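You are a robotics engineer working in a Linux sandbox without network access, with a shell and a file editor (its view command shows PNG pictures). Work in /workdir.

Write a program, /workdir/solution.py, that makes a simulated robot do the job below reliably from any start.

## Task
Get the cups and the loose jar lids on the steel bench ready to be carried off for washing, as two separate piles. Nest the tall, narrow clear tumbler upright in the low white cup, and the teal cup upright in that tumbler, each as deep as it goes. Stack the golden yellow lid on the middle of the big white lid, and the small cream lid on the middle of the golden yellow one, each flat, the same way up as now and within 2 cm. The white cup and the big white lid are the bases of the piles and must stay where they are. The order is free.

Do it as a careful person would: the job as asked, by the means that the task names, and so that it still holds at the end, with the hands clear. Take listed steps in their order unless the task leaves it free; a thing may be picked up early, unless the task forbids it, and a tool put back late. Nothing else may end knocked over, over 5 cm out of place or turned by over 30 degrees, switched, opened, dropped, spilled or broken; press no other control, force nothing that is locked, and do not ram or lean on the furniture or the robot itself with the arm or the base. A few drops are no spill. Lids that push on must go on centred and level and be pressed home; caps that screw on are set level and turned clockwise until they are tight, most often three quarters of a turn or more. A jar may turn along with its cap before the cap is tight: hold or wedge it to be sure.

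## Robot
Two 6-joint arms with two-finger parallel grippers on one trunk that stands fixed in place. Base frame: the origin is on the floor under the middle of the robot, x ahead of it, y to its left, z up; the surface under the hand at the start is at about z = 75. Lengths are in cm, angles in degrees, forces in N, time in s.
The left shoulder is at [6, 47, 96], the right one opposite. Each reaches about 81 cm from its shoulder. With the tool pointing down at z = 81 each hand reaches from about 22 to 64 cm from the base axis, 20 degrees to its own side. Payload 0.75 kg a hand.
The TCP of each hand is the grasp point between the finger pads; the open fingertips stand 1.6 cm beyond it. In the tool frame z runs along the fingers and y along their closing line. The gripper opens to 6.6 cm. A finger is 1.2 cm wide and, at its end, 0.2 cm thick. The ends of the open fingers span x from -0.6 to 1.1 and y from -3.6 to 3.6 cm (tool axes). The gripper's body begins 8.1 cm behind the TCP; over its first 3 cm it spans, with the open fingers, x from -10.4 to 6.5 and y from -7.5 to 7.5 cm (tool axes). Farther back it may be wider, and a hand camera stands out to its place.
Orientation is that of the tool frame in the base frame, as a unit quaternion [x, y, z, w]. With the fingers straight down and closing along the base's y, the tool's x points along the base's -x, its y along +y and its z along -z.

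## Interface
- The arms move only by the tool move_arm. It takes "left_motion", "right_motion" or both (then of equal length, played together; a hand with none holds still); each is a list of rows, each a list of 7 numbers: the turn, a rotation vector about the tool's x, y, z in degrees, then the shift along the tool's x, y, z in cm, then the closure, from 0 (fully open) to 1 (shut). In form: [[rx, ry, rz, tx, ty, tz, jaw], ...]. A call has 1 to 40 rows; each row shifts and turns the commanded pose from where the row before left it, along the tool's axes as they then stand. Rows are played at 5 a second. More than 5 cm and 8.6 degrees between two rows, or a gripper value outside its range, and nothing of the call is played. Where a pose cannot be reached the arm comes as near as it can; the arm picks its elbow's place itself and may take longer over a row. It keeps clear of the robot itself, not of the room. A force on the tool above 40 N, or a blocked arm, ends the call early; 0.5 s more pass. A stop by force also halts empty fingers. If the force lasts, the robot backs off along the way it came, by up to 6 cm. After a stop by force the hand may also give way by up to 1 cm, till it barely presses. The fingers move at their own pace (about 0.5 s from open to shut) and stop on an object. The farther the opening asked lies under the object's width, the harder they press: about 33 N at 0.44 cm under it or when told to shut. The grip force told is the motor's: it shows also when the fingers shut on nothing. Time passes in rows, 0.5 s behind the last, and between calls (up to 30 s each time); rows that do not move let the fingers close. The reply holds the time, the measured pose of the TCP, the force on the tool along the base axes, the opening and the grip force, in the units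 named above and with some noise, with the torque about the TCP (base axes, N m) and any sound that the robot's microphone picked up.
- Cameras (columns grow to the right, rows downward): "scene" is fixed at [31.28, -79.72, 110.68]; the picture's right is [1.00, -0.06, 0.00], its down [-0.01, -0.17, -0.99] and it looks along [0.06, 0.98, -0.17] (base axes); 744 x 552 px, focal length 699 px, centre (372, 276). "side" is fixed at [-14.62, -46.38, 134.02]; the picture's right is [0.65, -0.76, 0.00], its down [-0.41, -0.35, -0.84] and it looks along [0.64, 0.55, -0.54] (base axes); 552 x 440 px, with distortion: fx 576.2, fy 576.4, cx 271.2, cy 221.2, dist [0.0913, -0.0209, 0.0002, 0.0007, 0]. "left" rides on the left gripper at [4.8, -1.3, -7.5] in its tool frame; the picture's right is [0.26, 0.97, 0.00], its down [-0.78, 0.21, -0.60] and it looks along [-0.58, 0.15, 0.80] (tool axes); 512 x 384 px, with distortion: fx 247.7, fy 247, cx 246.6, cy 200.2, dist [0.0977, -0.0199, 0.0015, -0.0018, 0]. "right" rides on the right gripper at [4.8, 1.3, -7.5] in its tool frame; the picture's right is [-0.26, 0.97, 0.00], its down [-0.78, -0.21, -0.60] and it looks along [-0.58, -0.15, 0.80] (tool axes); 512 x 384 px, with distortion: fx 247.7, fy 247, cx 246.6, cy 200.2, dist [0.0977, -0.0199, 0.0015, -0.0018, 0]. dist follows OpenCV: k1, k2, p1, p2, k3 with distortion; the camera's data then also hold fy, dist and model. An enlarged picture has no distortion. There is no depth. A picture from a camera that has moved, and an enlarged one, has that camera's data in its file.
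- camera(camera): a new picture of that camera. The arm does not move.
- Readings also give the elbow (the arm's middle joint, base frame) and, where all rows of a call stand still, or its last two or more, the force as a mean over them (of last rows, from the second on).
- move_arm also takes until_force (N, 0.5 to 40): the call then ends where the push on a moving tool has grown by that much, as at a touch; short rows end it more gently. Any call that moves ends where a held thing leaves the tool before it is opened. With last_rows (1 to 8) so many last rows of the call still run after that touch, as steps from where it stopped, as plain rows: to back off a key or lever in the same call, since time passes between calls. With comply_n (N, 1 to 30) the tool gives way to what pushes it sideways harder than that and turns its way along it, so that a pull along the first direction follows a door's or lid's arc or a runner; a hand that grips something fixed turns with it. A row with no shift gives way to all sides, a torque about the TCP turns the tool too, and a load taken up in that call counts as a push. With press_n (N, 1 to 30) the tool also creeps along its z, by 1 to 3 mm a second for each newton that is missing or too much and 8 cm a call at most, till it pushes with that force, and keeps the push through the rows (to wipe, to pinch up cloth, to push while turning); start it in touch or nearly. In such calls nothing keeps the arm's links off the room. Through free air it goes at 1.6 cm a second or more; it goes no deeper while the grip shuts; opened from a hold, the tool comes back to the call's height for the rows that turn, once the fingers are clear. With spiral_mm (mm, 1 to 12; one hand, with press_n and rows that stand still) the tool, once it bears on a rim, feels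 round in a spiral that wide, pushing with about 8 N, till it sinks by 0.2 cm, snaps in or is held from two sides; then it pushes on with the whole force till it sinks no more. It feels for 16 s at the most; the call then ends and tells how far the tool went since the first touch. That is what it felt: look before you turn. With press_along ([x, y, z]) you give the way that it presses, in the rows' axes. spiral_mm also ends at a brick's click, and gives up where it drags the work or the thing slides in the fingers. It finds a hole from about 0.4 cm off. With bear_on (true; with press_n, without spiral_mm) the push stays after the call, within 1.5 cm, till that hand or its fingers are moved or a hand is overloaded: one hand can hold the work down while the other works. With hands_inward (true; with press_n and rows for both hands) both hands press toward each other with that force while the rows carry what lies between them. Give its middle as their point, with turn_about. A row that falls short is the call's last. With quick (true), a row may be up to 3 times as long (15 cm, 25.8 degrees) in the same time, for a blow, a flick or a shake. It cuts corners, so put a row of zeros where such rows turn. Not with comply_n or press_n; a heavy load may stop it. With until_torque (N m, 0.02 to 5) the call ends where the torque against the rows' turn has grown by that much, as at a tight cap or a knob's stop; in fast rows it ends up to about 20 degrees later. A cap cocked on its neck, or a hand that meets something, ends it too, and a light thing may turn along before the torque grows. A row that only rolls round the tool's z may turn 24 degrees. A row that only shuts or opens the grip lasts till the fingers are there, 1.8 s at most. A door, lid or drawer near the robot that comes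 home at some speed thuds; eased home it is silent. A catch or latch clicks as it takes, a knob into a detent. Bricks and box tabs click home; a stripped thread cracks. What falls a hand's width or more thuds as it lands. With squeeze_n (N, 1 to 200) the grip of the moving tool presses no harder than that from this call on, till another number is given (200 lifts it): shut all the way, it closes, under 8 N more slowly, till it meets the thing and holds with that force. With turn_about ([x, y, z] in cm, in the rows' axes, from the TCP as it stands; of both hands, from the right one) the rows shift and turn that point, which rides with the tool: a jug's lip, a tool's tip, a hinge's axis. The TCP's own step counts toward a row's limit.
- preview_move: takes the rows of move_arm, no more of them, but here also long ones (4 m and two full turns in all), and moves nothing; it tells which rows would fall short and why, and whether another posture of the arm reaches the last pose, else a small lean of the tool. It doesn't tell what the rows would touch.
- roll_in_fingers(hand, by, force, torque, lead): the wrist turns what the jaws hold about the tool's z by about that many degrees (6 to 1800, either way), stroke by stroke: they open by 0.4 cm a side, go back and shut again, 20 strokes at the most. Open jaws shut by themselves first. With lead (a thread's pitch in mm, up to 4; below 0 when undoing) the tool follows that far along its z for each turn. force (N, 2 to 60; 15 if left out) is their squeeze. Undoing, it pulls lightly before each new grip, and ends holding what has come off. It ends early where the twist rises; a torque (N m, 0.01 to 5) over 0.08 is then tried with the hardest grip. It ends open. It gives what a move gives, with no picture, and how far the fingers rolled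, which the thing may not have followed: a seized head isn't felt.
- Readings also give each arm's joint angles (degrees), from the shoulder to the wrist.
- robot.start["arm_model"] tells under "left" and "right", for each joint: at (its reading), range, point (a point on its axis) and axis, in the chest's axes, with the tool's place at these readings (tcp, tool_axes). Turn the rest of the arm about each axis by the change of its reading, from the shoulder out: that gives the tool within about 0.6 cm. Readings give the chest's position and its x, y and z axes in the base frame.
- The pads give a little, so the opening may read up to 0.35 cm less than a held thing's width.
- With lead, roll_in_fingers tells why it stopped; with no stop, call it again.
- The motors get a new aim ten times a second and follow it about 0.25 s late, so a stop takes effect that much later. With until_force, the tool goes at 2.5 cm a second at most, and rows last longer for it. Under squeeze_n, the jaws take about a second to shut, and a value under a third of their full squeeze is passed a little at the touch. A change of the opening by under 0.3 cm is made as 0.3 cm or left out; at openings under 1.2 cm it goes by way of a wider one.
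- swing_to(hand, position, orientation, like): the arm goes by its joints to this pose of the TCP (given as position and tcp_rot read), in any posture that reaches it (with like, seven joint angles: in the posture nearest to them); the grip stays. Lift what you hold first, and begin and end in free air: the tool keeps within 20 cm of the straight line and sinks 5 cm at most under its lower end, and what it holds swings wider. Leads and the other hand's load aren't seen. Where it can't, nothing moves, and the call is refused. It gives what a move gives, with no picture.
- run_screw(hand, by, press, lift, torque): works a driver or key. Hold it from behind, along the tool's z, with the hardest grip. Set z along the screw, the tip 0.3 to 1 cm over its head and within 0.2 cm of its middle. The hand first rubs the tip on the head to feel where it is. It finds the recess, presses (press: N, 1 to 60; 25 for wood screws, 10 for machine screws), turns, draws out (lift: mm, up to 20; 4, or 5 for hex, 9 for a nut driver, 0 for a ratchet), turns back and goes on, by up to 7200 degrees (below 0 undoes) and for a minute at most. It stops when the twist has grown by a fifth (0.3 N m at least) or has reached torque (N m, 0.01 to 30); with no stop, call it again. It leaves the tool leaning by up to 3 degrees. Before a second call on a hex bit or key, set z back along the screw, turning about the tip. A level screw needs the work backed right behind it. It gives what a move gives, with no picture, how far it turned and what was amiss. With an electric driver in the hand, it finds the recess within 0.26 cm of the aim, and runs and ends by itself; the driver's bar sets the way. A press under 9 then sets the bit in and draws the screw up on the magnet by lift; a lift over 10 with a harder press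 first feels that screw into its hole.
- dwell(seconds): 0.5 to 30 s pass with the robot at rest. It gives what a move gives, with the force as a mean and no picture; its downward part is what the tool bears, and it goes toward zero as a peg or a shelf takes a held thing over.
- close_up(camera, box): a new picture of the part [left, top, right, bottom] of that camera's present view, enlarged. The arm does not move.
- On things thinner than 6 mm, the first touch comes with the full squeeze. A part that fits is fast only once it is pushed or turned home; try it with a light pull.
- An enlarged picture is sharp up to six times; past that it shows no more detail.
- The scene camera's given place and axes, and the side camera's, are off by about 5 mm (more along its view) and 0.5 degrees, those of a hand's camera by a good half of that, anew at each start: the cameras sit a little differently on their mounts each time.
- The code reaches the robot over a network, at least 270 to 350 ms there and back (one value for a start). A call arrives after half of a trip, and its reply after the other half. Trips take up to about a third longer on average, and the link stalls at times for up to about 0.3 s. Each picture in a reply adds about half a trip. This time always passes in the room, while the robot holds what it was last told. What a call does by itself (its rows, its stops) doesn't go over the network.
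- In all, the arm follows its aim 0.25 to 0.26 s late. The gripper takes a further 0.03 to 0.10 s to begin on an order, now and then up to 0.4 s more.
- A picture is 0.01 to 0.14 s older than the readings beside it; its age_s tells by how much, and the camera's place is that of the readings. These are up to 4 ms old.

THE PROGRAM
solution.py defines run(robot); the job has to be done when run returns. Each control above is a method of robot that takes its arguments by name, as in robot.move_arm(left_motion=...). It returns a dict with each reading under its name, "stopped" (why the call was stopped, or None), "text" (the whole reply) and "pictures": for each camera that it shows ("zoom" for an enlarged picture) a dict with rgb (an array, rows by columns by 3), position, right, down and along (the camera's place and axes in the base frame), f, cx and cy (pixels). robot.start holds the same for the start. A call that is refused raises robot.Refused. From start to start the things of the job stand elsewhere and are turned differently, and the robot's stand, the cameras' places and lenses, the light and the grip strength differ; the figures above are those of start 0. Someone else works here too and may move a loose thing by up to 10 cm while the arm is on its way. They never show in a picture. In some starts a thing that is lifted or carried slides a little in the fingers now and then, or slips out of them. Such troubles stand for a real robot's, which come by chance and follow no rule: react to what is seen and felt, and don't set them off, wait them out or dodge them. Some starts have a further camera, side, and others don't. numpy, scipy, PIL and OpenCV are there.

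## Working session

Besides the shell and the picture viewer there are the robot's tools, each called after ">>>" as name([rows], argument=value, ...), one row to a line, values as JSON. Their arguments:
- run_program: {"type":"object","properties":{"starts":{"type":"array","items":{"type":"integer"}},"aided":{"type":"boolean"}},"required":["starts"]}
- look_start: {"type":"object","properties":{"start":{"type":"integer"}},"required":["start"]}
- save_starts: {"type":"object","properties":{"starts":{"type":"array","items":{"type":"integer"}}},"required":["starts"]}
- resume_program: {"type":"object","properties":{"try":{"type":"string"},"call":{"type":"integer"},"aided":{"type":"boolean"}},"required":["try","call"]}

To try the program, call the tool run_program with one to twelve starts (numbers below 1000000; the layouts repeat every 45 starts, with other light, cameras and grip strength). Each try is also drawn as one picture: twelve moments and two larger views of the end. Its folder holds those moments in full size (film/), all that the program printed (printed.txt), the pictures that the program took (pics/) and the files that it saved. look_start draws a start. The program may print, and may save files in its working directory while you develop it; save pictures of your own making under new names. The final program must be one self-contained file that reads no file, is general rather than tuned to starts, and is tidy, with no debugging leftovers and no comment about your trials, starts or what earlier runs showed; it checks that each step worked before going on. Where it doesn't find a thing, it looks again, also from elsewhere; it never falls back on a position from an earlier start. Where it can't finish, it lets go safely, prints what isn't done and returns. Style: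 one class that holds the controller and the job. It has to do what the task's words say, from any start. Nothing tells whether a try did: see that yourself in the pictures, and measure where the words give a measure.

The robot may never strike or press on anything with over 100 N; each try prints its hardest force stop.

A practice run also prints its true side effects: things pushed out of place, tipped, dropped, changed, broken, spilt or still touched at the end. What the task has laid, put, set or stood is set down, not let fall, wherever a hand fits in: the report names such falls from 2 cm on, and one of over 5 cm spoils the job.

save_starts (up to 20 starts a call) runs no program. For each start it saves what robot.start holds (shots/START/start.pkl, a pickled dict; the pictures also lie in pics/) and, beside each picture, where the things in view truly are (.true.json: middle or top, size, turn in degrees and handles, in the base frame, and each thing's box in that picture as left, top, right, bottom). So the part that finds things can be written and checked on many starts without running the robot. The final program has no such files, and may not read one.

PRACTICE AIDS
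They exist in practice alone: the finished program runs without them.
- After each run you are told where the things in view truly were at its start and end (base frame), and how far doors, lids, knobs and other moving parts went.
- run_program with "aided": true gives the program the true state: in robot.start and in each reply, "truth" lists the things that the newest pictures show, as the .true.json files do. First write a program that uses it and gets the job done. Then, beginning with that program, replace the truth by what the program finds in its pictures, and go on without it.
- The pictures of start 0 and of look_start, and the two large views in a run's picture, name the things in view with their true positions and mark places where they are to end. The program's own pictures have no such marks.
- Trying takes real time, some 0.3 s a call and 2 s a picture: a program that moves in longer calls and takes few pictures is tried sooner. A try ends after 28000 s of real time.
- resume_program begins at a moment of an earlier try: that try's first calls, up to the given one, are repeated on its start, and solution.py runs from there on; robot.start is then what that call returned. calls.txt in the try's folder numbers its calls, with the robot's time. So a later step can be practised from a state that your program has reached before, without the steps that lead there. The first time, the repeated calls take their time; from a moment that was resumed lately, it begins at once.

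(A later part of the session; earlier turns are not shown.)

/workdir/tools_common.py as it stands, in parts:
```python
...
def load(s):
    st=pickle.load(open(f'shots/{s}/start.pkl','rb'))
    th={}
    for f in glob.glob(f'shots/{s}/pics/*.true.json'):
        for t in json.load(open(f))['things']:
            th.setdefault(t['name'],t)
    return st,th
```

>>> save_starts(starts=[244,245,246,247,248,249,250,251,252,253,254,270,271,272,273,274,275,276,277,278])

```text
shots/244: start.pkl, pics/000_scene.true.json, pics/000_right.true.json, pics/000_left.true.json, pics/000_side.true.json
shots/245: start.pkl, pics/000_scene.true.json, pics/000_right.true.json, pics/000_left.true.json, pics/000_side.true.json
shots/246: start.pkl, pics/000_scene.true.json, pics/000_right.true.json, pics/000_left.true.json, pics/000_side.true.json
shots/247: start.pkl, pics/000_scene.true.json, pics/000_right.true.json, pics/000_left.true.json, pics/000_side.true.json
shots/248: start.pkl, pics/000_scene.true.json, pics/000_right.true.json, pics/000_left.true.json, pics/000_side.true.json
shots/249: start.pkl, pics/000_scene.true.json, pics/000_right.true.json, pics/000_left.true.json, pics/000_side.true.json
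shots/250: start.pkl, pics/000_scene.true.json, pics/000_right.true.json, pics/000_left.true.json, pics/000_side.true.json
shots/251: start.pkl, pics/000_scene.true.json, pics/000_right.true.json, pics/000_left.true.json, pics/000_side.true.json
shots/252: start.pkl, pics/000_scene.true.json, pics/000_right.true.json, pics/000_left.true.json, pics/000_side.true.json
shots/253: start.pkl, pics/000_scene.true.json, pics/000_right.true.json, pics/000_left.true.json, pics/000_side.true.json
shots/254: start.pkl, pics/000_scene.true.json, pics/000_right.true.json, pics/000_left.true.json, pics/000_side.true.json
shots/270: start.pkl, pics/000_scene.true.json, pics/000_right.true.json, pics/000_left.true.json, pics/000_side.true.json
shots/271: start.pkl, pics/000_scene.true.json, pics/000_right.true.json, pics/000_left.true.json, pics/000_side.true.json
shots/272: start.pkl, pics/000_scene.true.json, pics/000_right.true.json, pics/000_left.true.json, pics/000_side.true.json
shots/273: start.pkl, pics/000_scene.true.json, pics/000_right.true.json, pics/000_left.true.json, pics/000_side.true.json
shots/274: start.pkl, pics/000_scene.true.json, pics/000_right.true.json, pics/000_left.true.json, pics/000_side.true.json
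shots/275: start.pkl, pics/000_scene.true.json, pics/000_right.true.json, pics/000_left.true.json, pics/000_side.true.json
shots/276: start.pkl, pics/000_scene.true.json, pics/000_right.true.json, pics/000_left.true.json, pics/000_side.true.json
shots/277: start.pkl, pics/000_scene.true.json, pics/000_right.true.json, pics/000_left.true.json, pics/000_side.true.json
shots/278: start.pkl, pics/000_scene.true.json, pics/000_right.true.json, pics/000_left.true.json, pics/000_side.true.json
```

>>> save_starts(starts=[279,280,281,282,283,284,285,286,287,288,289,290,291,292,293,294,295,296,297,298])

```text
shots/279: start.pkl, pics/000_scene.true.json, pics/000_right.true.json, pics/000_left.true.json, pics/000_side.true.json
shots/280: start.pkl, pics/000_scene.true.json, pics/000_right.true.json, pics/000_left.true.json, pics/000_side.true.json
shots/281: start.pkl, pics/000_scene.true.json, pics/000_right.true.json, pics/000_left.true.json, pics/000_side.true.json
shots/282: start.pkl, pics/000_scene.true.json, pics/000_right.true.json, pics/000_left.true.json, pics/000_side.true.json
shots/283: start.pkl, pics/000_scene.true.json, pics/000_right.true.json, pics/000_left.true.json, pics/000_side.true.json
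shots/284: start.pkl, pics/000_scene.true.json, pics/000_right.true.json, pics/000_left.true.json, pics/000_side.true.json
shots/285: start.pkl, pics/000_scene.true.json, pics/000_right.true.json, pics/000_left.true.json, pics/000_side.true.json
shots/286: start.pkl, pics/000_scene.true.json, pics/000_right.true.json, pics/000_left.true.json, pics/000_side.true.json
shots/287: start.pkl, pics/000_scene.true.json, pics/000_right.true.json, pics/000_left.true.json, pics/000_side.true.json
shots/288: start.pkl, pics/000_scene.true.json, pics/000_right.true.json, pics/000_left.true.json, pics/000_side.true.json
shots/289: start.pkl, pics/000_scene.true.json, pics/000_right.true.json, pics/000_left.true.json, pics/000_side.true.json
shots/290: start.pkl, pics/000_scene.true.json, pics/000_right.true.json, pics/000_left.true.json, pics/000_side.true.json
shots/291: start.pkl, pics/000_scene.true.json, pics/000_right.true.json, pics/000_left.true.json, pics/000_side.true.json
shots/292: start.pkl, pics/000_scene.true.json, pics/000_right.true.json, pics/000_left.true.json, pics/000_side.true.json
shots/293: start.pkl, pics/000_scene.true.json, pics/000_right.true.json, pics/000_left.true.json, pics/000_side.true.json
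shots/294: start.pkl, pics/000_scene.true.json, pics/000_right.true.json, pics/000_left.true.json, pics/000_side.true.json
shots/295: start.pkl, pics/000_scene.true.json, pics/000_right.true.json, pics/000_left.true.json, pics/000_side.true.json
shots/296: start.pkl, pics/000_scene.true.json, pics/000_right.true.json, pics/000_left.true.json, pics/000_side.true.json
shots/297: start.pkl, pics/000_scene.true.json, pics/000_right.true.json, pics/000_left.true.json, pics/000_side.true.json
shots/298: start.pkl, pics/000_scene.true.json, pics/000_right.true.json, pics/000_left.true.json, pics/000_side.true.json
```

>>> save_starts(starts=[315,316,317,318,319,320,321,322,323,324,325,326,327,328,329,330,331,332,333,334])

```text
shots/315: start.pkl, pics/000_scene.true.json, pics/000_right.true.json, pics/000_left.true.json, pics/000_side.true.json
shots/316: start.pkl, pics/000_scene.true.json, pics/000_right.true.json, pics/000_left.true.json, pics/000_side.true.json
shots/317: start.pkl, pics/000_scene.true.json, pics/000_right.true.json, pics/000_left.true.json, pics/000_side.true.json
shots/318: start.pkl, pics/000_scene.true.json, pics/000_right.true.json, pics/000_left.true.json, pics/000_side.true.json
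shots/319: start.pkl, pics/000_scene.true.json, pics/000_right.true.json, pics/000_left.true.json, pics/000_side.true.json
shots/320: start.pkl, pics/000_scene.true.json, pics/000_right.true.json, pics/000_left.true.json, pics/000_side.true.json
shots/321: start.pkl, pics/000_scene.true.json, pics/000_right.true.json, pics/000_left.true.json, pics/000_side.true.json
shots/322: start.pkl, pics/000_scene.true.json, pics/000_right.true.json, pics/000_left.true.json, pics/000_side.true.json
shots/323: start.pkl, pics/000_scene.true.json, pics/000_right.true.json, pics/000_left.true.json, pics/000_side.true.json
shots/324: start.pkl, pics/000_scene.true.json, pics/000_right.true.json, pics/000_left.true.json, pics/000_side.true.json
shots/325: start.pkl, pics/000_scene.true.json, pics/000_right.true.json, pics/000_left.true.json, pics/000_side.true.json
shots/326: start.pkl, pics/000_scene.true.json, pics/000_right.true.json, pics/000_left.true.json, pics/000_side.true.json
shots/327: start.pkl, pics/000_scene.true.json, pics/000_right.true.json, pics/000_left.true.json, pics/000_side.true.json
shots/328: start.pkl, pics/000_scene.true.json, pics/000_right.true.json, pics/000_left.true.json, pics/000_side.true.json
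shots/329: start.pkl, pics/000_scene.true.json, pics/000_right.true.json, pics/000_left.true.json, pics/000_side.true.json
shots/330: start.pkl, pics/000_scene.true.json, pics/000_right.true.json, pics/000_left.true.json, pics/000_side.true.json
shots/331: start.pkl, pics/000_scene.true.json, pics/000_right.true.json, pics/000_left.true.json, pics/000_side.true.json
shots/332: start.pkl, pics/000_scene.true.json, pics/000_right.true.json, pics/000_left.true.json, pics/000_side.true.json
shots/333: start.pkl, pics/000_scene.true.json, pics/000_right.true.json, pics/000_left.true.json, pics/000_side.true.json
shots/334: start.pkl, pics/000_scene.true.json, pics/000_right.true.json, pics/000_left.true.json, pics/000_side.true.json
```

>>> save_starts(starts=[335,336,337,338,339,340,341,342,343,344,360,361,362,363,364,365,366,367,368,369])

```text
shots/335: start.pkl, pics/000_scene.true.json, pics/000_right.true.json, pics/000_left.true.json, pics/000_side.true.json
shots/336: start.pkl, pics/000_scene.true.json, pics/000_right.true.json, pics/000_left.true.json, pics/000_side.true.json
shots/337: start.pkl, pics/000_scene.true.json, pics/000_right.true.json, pics/000_left.true.json, pics/000_side.true.json
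shots/338: start.pkl, pics/000_scene.true.json, pics/000_right.true.json, pics/000_left.true.json, pics/000_side.true.json
shots/339: start.pkl, pics/000_scene.true.json, pics/000_right.true.json, pics/000_left.true.json, pics/000_side.true.json
shots/340: start.pkl, pics/000_scene.true.json, pics/000_right.true.json, pics/000_left.true.json, pics/000_side.true.json
shots/341: start.pkl, pics/000_scene.true.json, pics/000_right.true.json, pics/000_left.true.json, pics/000_side.true.json
shots/342: start.pkl, pics/000_scene.true.json, pics/000_right.true.json, pics/000_left.true.json, pics/000_side.true.json
shots/343: start.pkl, pics/000_scene.true.json, pics/000_right.true.json, pics/000_left.true.json, pics/000_side.true.json
shots/344: start.pkl, pics/000_scene.true.json, pics/000_right.true.json, pics/000_left.true.json, pics/000_side.true.json
shots/360: start.pkl, pics/000_scene.true.json, pics/000_right.true.json, pics/000_left.true.json, pics/000_side.true.json
shots/361: start.pkl, pics/000_scene.true.json, pics/000_right.true.json, pics/000_left.true.json, pics/000_side.true.json
shots/362: start.pkl, pics/000_scene.true.json, pics/000_right.true.json, pics/000_left.true.json, pics/000_side.true.json
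shots/363: start.pkl, pics/000_scene.true.json, pics/000_right.true.json, pics/000_left.true.json, pics/000_side.true.json
shots/364: start.pkl, pics/000_scene.true.json, pics/000_right.true.json, pics/000_left.true.json, pics/000_side.true.json
shots/365: start.pkl, pics/000_scene.true.json, pics/000_right.true.json, pics/000_left.true.json, pics/000_side.true.json
shots/366: start.pkl, pics/000_scene.true.json, pics/000_right.true.json, pics/000_left.true.json, pics/000_side.true.json
shots/367: start.pkl, pics/000_scene.true.json, pics/000_right.true.json, pics/000_left.true.json, pics/000_side.true.json
shots/368: start.pkl, pics/000_scene.true.json, pics/000_right.true.json, pics/000_left.true.json, pics/000_side.true.json
shots/369: start.pkl, pics/000_scene.true.json, pics/000_right.true.json, pics/000_left.true.json, pics/000_side.true.json
```

>>> save_starts(starts=[370,371,372,373,374,375,376,377,378,379,380,381,382,383,384,385,386,387,388,389])

```text
shots/370: start.pkl, pics/000_scene.true.json, pics/000_right.true.json, pics/000_left.true.json, pics/000_side.true.json
shots/371: start.pkl, pics/000_scene.true.json, pics/000_right.true.json, pics/000_left.true.json, pics/000_side.true.json
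shots/372: start.pkl, pics/000_scene.true.json, pics/000_right.true.json, pics/000_left.true.json, pics/000_side.true.json
shots/373: start.pkl, pics/000_scene.true.json, pics/000_right.true.json, pics/000_left.true.json, pics/000_side.true.json
shots/374: start.pkl, pics/000_scene.true.json, pics/000_right.true.json, pics/000_left.true.json, pics/000_side.true.json
shots/375: start.pkl, pics/000_scene.true.json, pics/000_right.true.json, pics/000_left.true.json, pics/000_side.true.json
shots/376: start.pkl, pics/000_scene.true.json, pics/000_right.true.json, pics/000_left.true.json, pics/000_side.true.json
shots/377: start.pkl, pics/000_scene.true.json, pics/000_right.true.json, pics/000_left.true.json, pics/000_side.true.json
shots/378: start.pkl, pics/000_scene.true.json, pics/000_right.true.json, pics/000_left.true.json, pics/000_side.true.json
shots/379: start.pkl, pics/000_scene.true.json, pics/000_right.true.json, pics/000_left.true.json, pics/000_side.true.json
shots/380: start.pkl, pics/000_scene.true.json, pics/000_right.true.json, pics/000_left.true.json, pics/000_side.true.json
shots/381: start.pkl, pics/000_scene.true.json, pics/000_right.true.json, pics/000_left.true.json, pics/000_side.true.json
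shots/382: start.pkl, pics/000_scene.true.json, pics/000_right.true.json, pics/000_left.true.json, pics/000_side.true.json
shots/383: start.pkl, pics/000_scene.true.json, pics/000_right.true.json, pics/000_left.true.json, pics/000_side.true.json
shots/384: start.pkl, pics/000_scene.true.json, pics/000_right.true.json, pics/000_left.true.json, pics/000_side.true.json
shots/385: start.pkl, pics/000_scene.true.json, pics/000_right.true.json, pics/000_left.true.json, pics/000_side.true.json
shots/386: start.pkl, pics/000_scene.true.json, pics/000_right.true.json, pics/000_left.true.json, pics/000_side.true.json
shots/387: start.pkl, pics/000_scene.true.json, pics/000_right.true.json, pics/000_left.true.json, pics/000_side.true.json
shots/388: start.pkl, pics/000_scene.true.json, pics/000_right.true.json, pics/000_left.true.json, pics/000_side.true.json
shots/389: start.pkl, pics/000_scene.true.json, pics/000_right.true.json, pics/000_left.true.json, pics/000_side.true.json
```

```bash
cd /workdir && cat > t_light.py <<'E'
import json,glob,os,numpy as np,cv2,pickle
rows=[]
for d in glob.glob('shots/*'):
    s=int(d.split('/')[1]); sat={}; lum={}; cams=[]
    for f in glob.glob(d+'/pics/*.true.json'):
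        cam=f.split('_')[-1].split('.')[0]; im=cv2.imread(f.replace('.true.json','.png')); cams.append(cam)
        P=[]
        for t in json.load(open(f))['things']:
            if t['name'] in ('weighing cup','night cream lid','eye balm lid'):
                l,tp,r,b=np.clip(t['box'],0,None); p=im[tp:b,l:r].reshape(-1,3)
                if len(p)>50: P.append(p)
        if P: P=np.concatenate(P); sat[cam]=(P.min(1)>=245).mean(); lum[cam]=np.percentile(P.mean(1),80)
    rows.append((np.mean(list(sat.values())),np.mean(list(lum.values())),s,{k:round(v,2) for k,v in sorted(sat.items())},{k:int(v) for k,v in sorted(lum.items())},len(cams)))
rows.sort(key=lambda r:-r[0]); print(len(rows),'without side:',sum(r[5]<4 for r in rows))
for r in rows[:16]: print(r[2],'%.2f'%r[0],*['%s %.2f'%x for x in r[3].items()])
rows.sort(key=lambda r:r[1])
for r in rows[:6]: print(r[2],r[4])
E
python3 t_light.py
```

```text
Traceback (most recent call last):
  File "/workdir/t_light.py", line 10, in <module>
    l,tp,r,b=np.clip(t['box'],0,None); p=im[tp:b,l:r].reshape(-1,3)
                     ~^^^^^^^
KeyError: 'box'
```

```bash
cd /workdir && ls && cat t_light.py && wc -l src/*.py && cat dev_cfg.py
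```

```text
__pycache__
build.py
col.pkl
dev.py
dev_cfg.py
devlib.py
ed.py
ev.sh
final.py
geo.py
grid.py
m1.py
m2.py
main.py
mont.py
old
pics
runs
shots
solution.py
src
src_v1
src_v2
src_v3
src_v4
start0
t_block.py
t_block2.py
t_case.py
t_col.py
t_col2.py
t_drive.py
t_drive2.py
t_find.py
t_fixed.py
t_fric.py
t_fric2.py
t_grip.py
t_kin.py
t_kin2.py
t_light.py
t_mc1.py
t_mc2.py
t_mc2s.py
t_mc3.py
t_mc4.py
t_mc5.py
t_near.py
t_obs.py
t_plan.py
t_plan2.py
t_stats.py
tools_common.py
view
viz.py
import json,glob,os,numpy as np,cv2,pickle
rows=[]
for d in glob.glob('shots/*'):
    s=int(d.split('/')[1]); sat={}; lum={}; cams=[]
    for f in glob.glob(d+'/pics/*.true.json'):
        cam=f.split('_')[-1].split('.')[0]; im=cv2.imread(f.replace('.true.json','.png')); cams.append(cam)
        P=[]
        for t in json.load(open(f))['things']:
            if t['name'] in ('weighing cup','night cream lid','eye balm lid'):
                l,tp,r,b=np.clip(t['box'],0,None); p=im[tp:b,l:r].reshape(-1,3)
                if len(p)>50: P.append(p)
        if P: P=np.concatenate(P); sat[cam]=(P.min(1)>=245).mean(); lum[cam]=np.percentile(P.mean(1),80)
    rows.append((np.mean(list(sat.values())),np.mean(list(lum.values())),s,{k:round(v,2) for k,v in sorted(sat.items())},{k:int(v) for k,v in sorted(lum.items())},len(cams)))
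rows.sort(key=lambda r:-r[0]); print(len(rows),'without side:',sum(r[5]<4 for r in rows))
for r in rows[:16]: print(r[2],'%.2f'%r[0],*['%s %.2f'%x for x in r[3].items()])
rows.sort(key=lambda r:r[1])
for r in rows[:6]: print(r[2],r[4])
   88 src/p0_head.py
  300 src/p1_vision.py
  110 src/p2_arm.py
   50 src/p2b_adjust.py
  215 src/p3_plan.py
  778 src/p4_job.py
 1541 total
CFG={
 180:dict(lay=('tumbler',14,-20,20)),
 183:dict(lay=('teal',14,-20,30)),
 186:dict(lay=('tumbler',12,-14,-30)),
 189:dict(lay=('teal',14,-18,80)),
 192:dict(lay=('tumbler',14,-18,-60),noside=True),
 195:dict(lay=('teal',12,-18,-20),noside=True),
 198:dict(lay=('tumbler',16,-22,70)),
 201:dict(lay=('teal',18,-14,-60)),
}
```

```bash
cd /workdir && cat src/p0_head.py src/p1_vision.py
```

```text
"""Nest three cups and stack three jar lids on a bench.

Things are found by fitting their outlines to the pictures. A hand closes in on
a thing by its own camera, and a held cup is lined up with its target as the
other hand and the fixed cameras see the two together.
"""
from collections import namedtuple
from contextlib import suppress
from itertools import product
from types import SimpleNamespace

import cv2
import numpy as np
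from scipy.spatial.transform import Rotation

BENCH = 75.0
UP = np.array([0.0, 0.0, 1.0])

# Sizes in cm. The colour is given as ranges of lightness, yellowness and greenness against the bench.
Shape = namedtuple("Shape", "name height r_top r_foot wall colour")
WHITE_CUP = Shape("white cup", 6.0, 4.47, 3.68, 0.3, ((-0.3, 2), (-0.4, 0.25), (-0.2, 0.2)))
TUMBLER = Shape("clear tumbler", 10.5, 3.57, 2.94, 0.3, ((-0.4, 2), (-0.4, 0.3), (-0.3, 0.25)))
TEAL_CUP = Shape("teal cup", 8.5, 3.28, 2.69, 0.3, ((-3, 0.5), (-2, 0.3), (0.2, 3)))
WHITE_LID = Shape("white lid", 1.25, 4.07, 4.08, 0.0, ((-0.05, 2), (-0.4, 0.2), (-0.2, 0.2)))
GOLD_LID = Shape("golden lid", 1.25, 2.77, 2.78, 0.0, ((-1.2, 1), (0.33, 3), (-0.6, 0.15)))
CREAM_LID = Shape("cream lid", 1.25, 2.67, 2.68, 0.0, ((-0.15, 2), (-0.35, 0.33), (-0.2, 0.2)))
THINGS = (TEAL_CUP, GOLD_LID, WHITE_CUP, WHITE_LID, CREAM_LID, TUMBLER)
BASE_OF = {GOLD_LID: WHITE_LID, CREAM_LID: GOLD_LID, TUMBLER: WHITE_CUP, TEAL_CUP: TUMBLER}
SEAT = {GOLD_LID: 1.27, CREAM_LID: 1.27, TUMBLER: 0.4, TEAL_CUP: 3.32}   # height of its foot over its base's foot

# How far over its seat a thing is let go. The teal cup would wedge in the tumbler if it were pressed in.
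LET_GO = {GOLD_LID: 0.1, CREAM_LID: 0.1, TUMBLER: 0.15, TEAL_CUP: 1.6}


# ---------------------------------------------------------------- geometry

def norm(v):
    return np.linalg.norm(v, axis=-1)


def unit(v):
    return v / (norm(v)[..., None] + 1e-9)


def turn(rotvec):
    return Rotation.from_rotvec(rotvec).as_matrix()


def about(axis, angle):
    """Rotations about a coordinate axis."""
    i, j = (axis + 1) % 3, (axis + 2) % 3
    matrix = np.zeros(np.shape(angle) + (3, 3))
    matrix[..., axis, axis] = 1
    matrix[..., i, i] = matrix[..., j, j] = np.cos(angle)
    matrix[..., j, i] = np.sin(angle)
    matrix[..., i, j] = -matrix[..., j, i]
    return matrix


def apply(matrix, vector):
    return (matrix @ vector[..., None])[..., 0]


def transposed(matrix):
    return np.swapaxes(matrix, -1, -2)


def turn_between(a, b):
    """The shortest rotation that takes direction a to direction b."""
    axis = np.cross(a, b)
    return turn(unit(axis) * np.arctan2(norm(axis), a @ b))


def square_to(axis):
    """Two directions square to an axis and to each other; x and y for the vertical."""
    return turn_between(UP, axis).T[:2]


def angle_between(a, b):
    return np.degrees(np.arctan2(norm(np.cross(a, b)), a @ b))


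def bearing(v):
    return np.degrees(np.arctan2(v[..., 1], v[..., 0]))


def combinations(*choices):
    return [grid.ravel() for grid in np.meshgrid(*choices, indexing="ij")]


# ------------------------------------------------------------------ vision

def make_view(picture):
    """A picture with its camera model; pixel centres lie at whole numbers."""
    return SimpleNamespace(
        image=np.asarray(picture["rgb"], np.float32),
        eye=np.array(picture["position"], float),
        axes=np.array([picture["right"], picture["down"], picture["along"]], float),
        focal=np.array([picture["f"], picture.get("fy", picture["f"])], float),
        centre=np.array([picture["cx"], picture["cy"]], float) - 0.5,
        dist=np.array(picture.get("dist", np.zeros(5)), float))


def shrunk(view, factor):
    if factor >= 0.9:
        return view
    small = SimpleNamespace(**vars(view))
    small.image = cv2.resize(view.image, None, fx=factor, fy=factor, interpolation=cv2.INTER_AREA)
    small.focal = view.focal * factor
    small.centre = (view.centre + 0.5) * factor - 0.5
    return small


def project(view, points):
    q = (points - view.eye) @ view.axes.T
    depth = np.maximum(q[..., 2], 0.1)
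    x, y = np.clip(q[..., 0] / depth, -30, 30), np.clip(q[..., 1] / depth, -30, 30)
    if view.dist.any():
        k1, k2, p1, p2 = view.dist[:4]
        r2 = np.minimum(x * x + y * y, 2.5)
        gain = 1 + k1 * r2 + k2 * r2 * r2
        x, y = (x * gain + 2 * p1 * x * y + p2 * (r2 + 2 * x * x),
                y * gain + 2 * p2 * x * y + p1 * (r2 + 2 * y * y))
    return np.stack([x, y], -1) * view.focal + view.centre


def rays(view, pixels):
    matrix = np.array([[view.focal[0], 0, view.centre[0]], [0, view.focal[1], view.centre[1]], [0, 0, 1]])
    flat = cv2.undistortPoints(np.asarray(pixels, float).reshape(-1, 1, 2), matrix, view.dist)[:, 0]
    return unit(np.c_[flat, np.ones(len(flat))] @ view.axes)


def in_picture(view, pixels, margin=2):
    rows, columns = view.image.shape[:2]
    return ((pixels >= margin) & (pixels <= [columns - 1 - margin, rows - 1 - margin])).all(-1)


def sample(image, pixels):
    flat = pixels.reshape(len(pixels), -1, 2).astype(np.float32)
    values = cv2.remap(image, flat, None, cv2.INTER_LINEAR, borderMode=cv2.BORDER_REPLICATE)
    return values.reshape(pixels.shape[:-1] + image.shape[2:])


def pixels_per_cm(view, point):
    return view.focal[0] / max((point - view.eye) @ view.axes[2], 5.0)


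def outline(shape, foot, axis, eye, pieces, inner=True):
    """The edges that a camera at `eye` sees of a thing, cut into short pieces.

    Returns each piece's middle and its vector; `foot` may hold many places.
    """
    foot = foot[..., None, :]
    to_eye = eye - foot
    above = to_eye @ axis
    level = to_eye - above[..., None] * axis
    front = unit(level)
    side = np.cross(axis, front)
    taper = (shape.r_top - shape.r_foot) / shape.height
    half = np.arccos(np.clip((shape.r_foot + taper * above) / (norm(level) + 1e-6), -1, 1))

    def spoke(angle):
        return np.cos(angle)[..., None] * front + np.sin(angle)[..., None] * side

    def arc(radius, height, half_angle, count):
        angle = half_angle * (2 * (np.arange(count) + 0.5) / count - 1)
        length = radius * 2 * half_angle[..., None] / count
        return foot + radius * spoke(angle) + height * axis, length * spoke(angle + np.pi / 2)

    def flank(sign, count):
        bottom = foot + shape.r_foot * spoke(sign * half)
        up = shape.height * (axis + taper * spoke(sign * half))
        share = ((np.arange(count) + 0.5) / count)[:, None]
        return bottom + share * up, -sign * up / count * (half > 0.05)[..., None] + 0 * share

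    mouth = np.pi * (above > shape.height)
    count = max(1, round(pieces * shape.height / (2 * np.pi * shape.r_top)))
    parts = [arc(shape.r_top, shape.height, np.maximum(half, mouth), pieces), flank(1, count), flank(-1, count),
             arc(shape.r_foot, 0.0, np.maximum(half, np.pi * (above < 0)), pieces // 2)]
    if shape.wall and inner:
        parts.append(arc(shape.r_top - shape.wall, shape.height, mouth, pieces))
    return np.concatenate([p[0] for p in parts], -2), np.concatenate([p[1] for p in parts], -2)


def noise_level(image):
    grey = image.mean(2)
    return max(0.7, 1.5 * float(np.median(np.abs(grey - cv2.blur(grey, (3, 3))))))


def edge_maps(view, bins=8):
    """For each direction, how clearly an edge runs across it near each pixel (0 to 1)."""
    smooth = cv2.GaussianBlur(view.image, (0, 0), 0.8)
    gx = cv2.Sobel(smooth, -1, 1, 0, scale=0.125)
    gy = cv2.Sobel(smooth, -1, 0, 1, scale=0.125)
    xx, xy, yy = (gx * gx).mean(2), (gx * gy).mean(2), (gy * gy).mean(2)
    floor = 0.5 + 0.3 * noise_level(view.image)
    maps = []
    for angle in np.arange(bins) * np.pi / bins:
        c, s = np.cos(angle), np.sin(angle)
        across = np.sqrt(np.maximum(c * c * xx + 2 * c * s * xy + s * s * yy, 0))
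        along = np.sqrt(np.maximum(xx + yy - across ** 2, 0))
        clear = np.maximum(across - 1.5 * along, 0) / (across + floor)
        maps.append(cv2.GaussianBlur(clear.astype(np.float32), (0, 0), 0.8))
    return np.array(maps)


def lying_axes(shape):
    """The directions that a cup's axis can have when it lies on its side."""
    heading, taper = np.radians(np.arange(0, 360, 10)), (shape.r_top - shape.r_foot) / shape.height
    return unit(np.c_[np.cos(heading), np.sin(heading), taper + 0 * heading])


def candidates(view, shape, near, radius, axes, fixtures):
    """The feet and axes on the free bench round `near` at which the outline best meets edges of the picture."""
    view = shrunk(view, (8.0 if len(axes) == 1 else 4.0) / pixels_per_cm(view, near + shape.height * axes[0]))
    maps = edge_maps(view)
    bins, rows, columns = maps.shape
    sight = rays(view, np.mgrid[-9:columns + 9:1.6, -9:rows + 9:1.6].reshape(2, -1).T)
    top = near[2] + shape.r_foot * norm(axes[0][:2]) + shape.height * axes[0][2]
    reach = (top - view.eye[2]) / np.minimum(sight[:, 2], -1e-3)
    tops = view.eye + reach[:, None] * sight
    tops = tops[(reach > 0) & (np.abs(tops - near)[:, :2] < radius).all(1)]
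    feet = tops - shape.height * np.array(axes)[:, None]
    scores = np.zeros(feet.shape[:2])
    for i, first in product(range(len(axes)), range(0, len(tops), 2000)):
        middle, vector = outline(shape, feet[i, first:first + 2000], axes[i], view.eye, 24, inner=False)
        pixel = project(view, middle)
        run = project(view, middle + 0.1 * vector) - pixel
        weight = norm(run)
        direction = np.round(np.arctan2(run[..., 0], -run[..., 1]) * bins / np.pi).astype(int) % bins
        index = np.clip(np.round(pixel).astype(int), 0, [columns - 1, rows - 1])
        value = np.where(in_picture(view, pixel), maps[direction, index[..., 1], index[..., 0]], 0.15)
        scores[i, first:first + 2000] = (value * weight).sum(1) / weight.sum(1)
    scores[distance_to(fixtures, (feet + tops) / 2 * [1, 1, 0] + (BENCH + 0.5) * UP) < 0] = 0
    found = []
    while len(found) < (5 if len(axes) == 1 else 10) and scores.any():
        i, j = np.unravel_index(scores.argmax(), scores.shape)
        found.append((feet[i, j], axes[i]))
        scores[norm(feet - feet[i, j]) < (1.2 if len(axes) == 1 else 2.5)] = 0
    return found


def edge_evidence(view, shape, foot, axis, reach, step_cm, hidden):
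    """Edge strength across each visible piece of the outline, up to `reach` steps off it."""
    step = max(0.5, step_cm * pixels_per_cm(view, foot + shape.height * axis / 2))
    middle, vector = outline(shape, foot, axis, view.eye, 36)
    pixel = project(view, middle)
    run = project(view, middle + vector / 2) - project(view, middle - vector / 2)
    length = norm(run)
    keep = in_picture(view, pixel, 3) & (length > 0.5) & ~hidden(middle)
    if keep.sum() < 12:
        return None
    seen = length[keep].sum() / length.sum()
    middle, pixel, run, length = middle[keep], pixel[keep], run[keep], length[keep]
    normal = unit(run[:, ::-1] * [1, -1])
    offsets = np.arange(-reach - 1, reach + 2) * step
    along = np.linspace(-0.45, 0.45, 7)
    spots = (pixel[:, None, None] + along[:, None, None] * run[:, None, None]
             + offsets[:, None] * normal[:, None, None])
    profile = sample(cv2.GaussianBlur(view.image, (0, 0), max(0.5, 0.7 * step)), spots).mean(1)
    slope = norm(profile[:, 2:] - profile[:, :-2]) * (0.5 / step if step < 1 else 0.5)
    pull = np.stack([((project(view, middle + 0.01 * e) - pixel) * normal).sum(1) for e in np.eye(3)], 1)
    pull /= 0.01 * step
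    lever = np.cross(middle - foot - shape.height * axis / 2, pull)
    return SimpleNamespace(slope=slope, jacobian=np.c_[pull, lever @ square_to(axis).T], seen=seen,
                           weight=length / length.mean())


def edge_peaks(slope, floor):
    """Per piece, the offsets of its strongest edges and how much each counts (0 to 1)."""
    left, mid, right = slope[:, :-2], slope[:, 1:-1], slope[:, 2:]
    height = np.where((mid > left) & (mid >= right), mid, 0)
    offset = np.arange(mid.shape[1]) - (mid.shape[1] - 1) / 2
    offset = offset + 0.5 * (left - right) / np.minimum(left - 2 * mid + right, -1e-6) * (height > 0)
    ground = floor + np.percentile(slope, 30, axis=1)[:, None]
    worth = height ** 2 / (height ** 2 + (1.5 * ground) ** 2)
    worth *= (height / (height.max(1, keepdims=True) + 1e-6)) ** 0.15
    best = np.argsort(-worth, axis=1)[:, :4]
    return np.take_along_axis(offset, best, 1), np.take_along_axis(worth, best, 1)


def fit_outline(view, shape, foot, axis, spread, hidden):
    """Fit a thing's place and tilt to the picture's edges, starting from a near guess.

    `spread` says how far off the guess may be: sideways (cm), in height (cm), in tilt (degrees).
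    """
    prior = np.diag(1 / np.array([spread[0], spread[0], spread[1], *np.radians([spread[2]] * 2)]) ** 2)
    random = np.random.default_rng(0)
    floor = 0.25 + 0.25 * noise_level(view.image)
    moved = np.zeros(5)
    for reach, step_cm, draws in ((22, 0.07, 500), (16, 0.028, 300), (10, 0.028, 0)):
        edges = edge_evidence(view, shape, foot, axis, reach, step_cm, hidden)
        if edges is None:
            return None
        jac, weight = edges.jacobian, edges.weight
        offset, worth = edge_peaks(edges.slope, floor)

        def match(changes, width):
            miss = (changes @ jac.T)[..., None] - offset
            return worth * np.exp(-0.5 * (miss / width) ** 2)

        def merit(changes, width):
            strain = np.einsum("ki,ij,kj->k", moved + changes, prior, moved + changes)
            return (match(changes, width).max(-1) * weight).mean(-1) - 0.004 * strain

        changes = np.zeros((1, 5))
        if draws:
            chance = (worth ** 2 * weight[:, None]).ravel() + 1e-9
            picks = random.choice(chance.size, (draws, 6), p=chance / chance.sum())
            rows, wanted = jac[picks // offset.shape[1]], offset.ravel()[picks]
            drawn = np.linalg.solve(np.einsum("kni,knj->kij", rows, rows) + prior,
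                                    (np.einsum("kni,kn->ki", rows, wanted) - prior @ moved)[..., None])
            drawn = drawn[..., 0]
            changes = np.r_[changes, drawn[np.argsort(-merit(drawn, 2.0))[:12]]]
        for width in (2.0, 2.0, 1.5, 1.5, 1.2, 1.2):
            fits = match(changes, width)
            wanted = offset[np.arange(len(jac)), fits.argmax(-1)]
            trust = fits.max(-1) * weight / 3
            information = np.einsum("kn,ni,nj->kij", trust, jac, jac) + prior
            changes = np.linalg.solve(information, ((trust * wanted) @ jac - prior @ moved)[..., None])[..., 0]
        merits = merit(changes, 1.2)
        change = changes[merits.argmax()]
        moved += change
        middle = foot + shape.height * axis / 2 + change[:3]
        axis = turn(change[3:] @ square_to(axis)) @ axis
        foot = middle - shape.height * axis / 2

    # What the picture alone says: how far beyond the result it would put the thing, and how surely.
    scatter = np.linalg.inv(information[merits.argmax()] - 0.99 * prior)
    beyond = scatter @ prior @ moved
    sight = middle - view.eye
    scatter[:3, :3] += (0.03 + 0.001 * norm(sight)) ** 2 * np.eye(3) + np.outer(0.01 * sight, 0.01 * sight)
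    scatter[3:, 3:] += np.radians(0.7) ** 2 * np.eye(2)
    return SimpleNamespace(foot=foot, middle=middle, axis=axis, swings=np.cross(square_to(axis), axis), beyond=beyond,
                           shot=view.shot, eye=view.eye, axes=view.axes, support=merits.max(), seen=edges.seen,
                           weights=np.linalg.cholesky(np.linalg.inv(scatter)).T)


def colour_of(view, shape, fit, hidden):
    """A fitted thing's colour against the bench round it: lightness, yellowness, greenness (log ratios)."""
    middle, vector = outline(shape, fit.foot, fit.axis, view.eye, 36, inner=False)
    pixel = project(view, middle[(norm(vector) > 0) & ~hidden(middle)])
    if len(pixel) < 8:
        return np.zeros(3)
    centre = project(view, fit.middle)
    border = pixel[cv2.convexHull(pixel.astype(np.float32), returnPoints=False)[:, 0]] - centre
    inside = centre + border[:, None] * np.array([0.3, 0.45, 0.6, 0.75] if not shape.wall else [0.7, 0.8, 0.9])[:, None]
    outside = centre + border[:, None] * np.array([1.15, 1.25, 1.35])[:, None]
    usable = in_picture(view, outside[:, -1], 0)
    if usable.sum() < 4:
        return np.zeros(3)
    own, ground = (sample(view.image, spots[usable]).mean(1) + 4 for spots in (inside, outside))
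    r, g, b = np.log(own / ground).T
    return np.median([(r + g + b) / 3, (r + g) / 2 - b, g - r], axis=1)


def dark_parts(image):
    """Where the picture shows the black of the grippers."""
    smooth = cv2.blur(image, (3, 3))
    dark = (smooth.max(2) < 60) & (smooth[..., 1] < 1.3 * smooth[..., 0] + 4)
    return cv2.dilate(dark.astype(np.uint8), np.ones((5, 5), np.uint8))


def find_block(views, hues, half, height):
    """The middle of a box of known size and height that best covers a strong colour in the views."""
    corners = np.array(combinations(*[(-h, h) for h in half])).T
    views = [shrunk(view, 160 / view.image.shape[1]) for view in views]
    masks = []
    for view in views:
        hue, strength, value = cv2.split(cv2.cvtColor(view.image, cv2.COLOR_RGB2HSV))
        coloured = ((hue - hues[0]) % 360 < hues[1] - hues[0]) & (strength > 0.42) & (value > 35)
        masks.append(np.where(coloured, 1.0, np.where(value > 70, -0.15, 0.0)))

    def cover(middle):
        total = 0.0
        for view, mask in zip(views, masks):
            if ((middle + corners - view.eye) @ view.axes[2]).min() > 0:
                inside = np.zeros(mask.shape, np.uint8)
                hull = cv2.convexHull(np.round(16 * project(view, middle + corners)).astype(np.int32))
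                total += mask[cv2.fillConvexPoly(inside, hull, 1, shift=4) > 0].sum()
        return total

    best = np.array([60.0, 0.0, height])
    for step, across, along in ((3.0, 6, 20), (0.5, 6, 6)):
        middles = best + step * np.array(combinations(range(-across, across + 1), range(-along, along + 1), 0)).T
        scores = [cover(middle) for middle in middles]
        best = middles[np.argmax(scores)]
    return best if max(scores) > 60 else None
```

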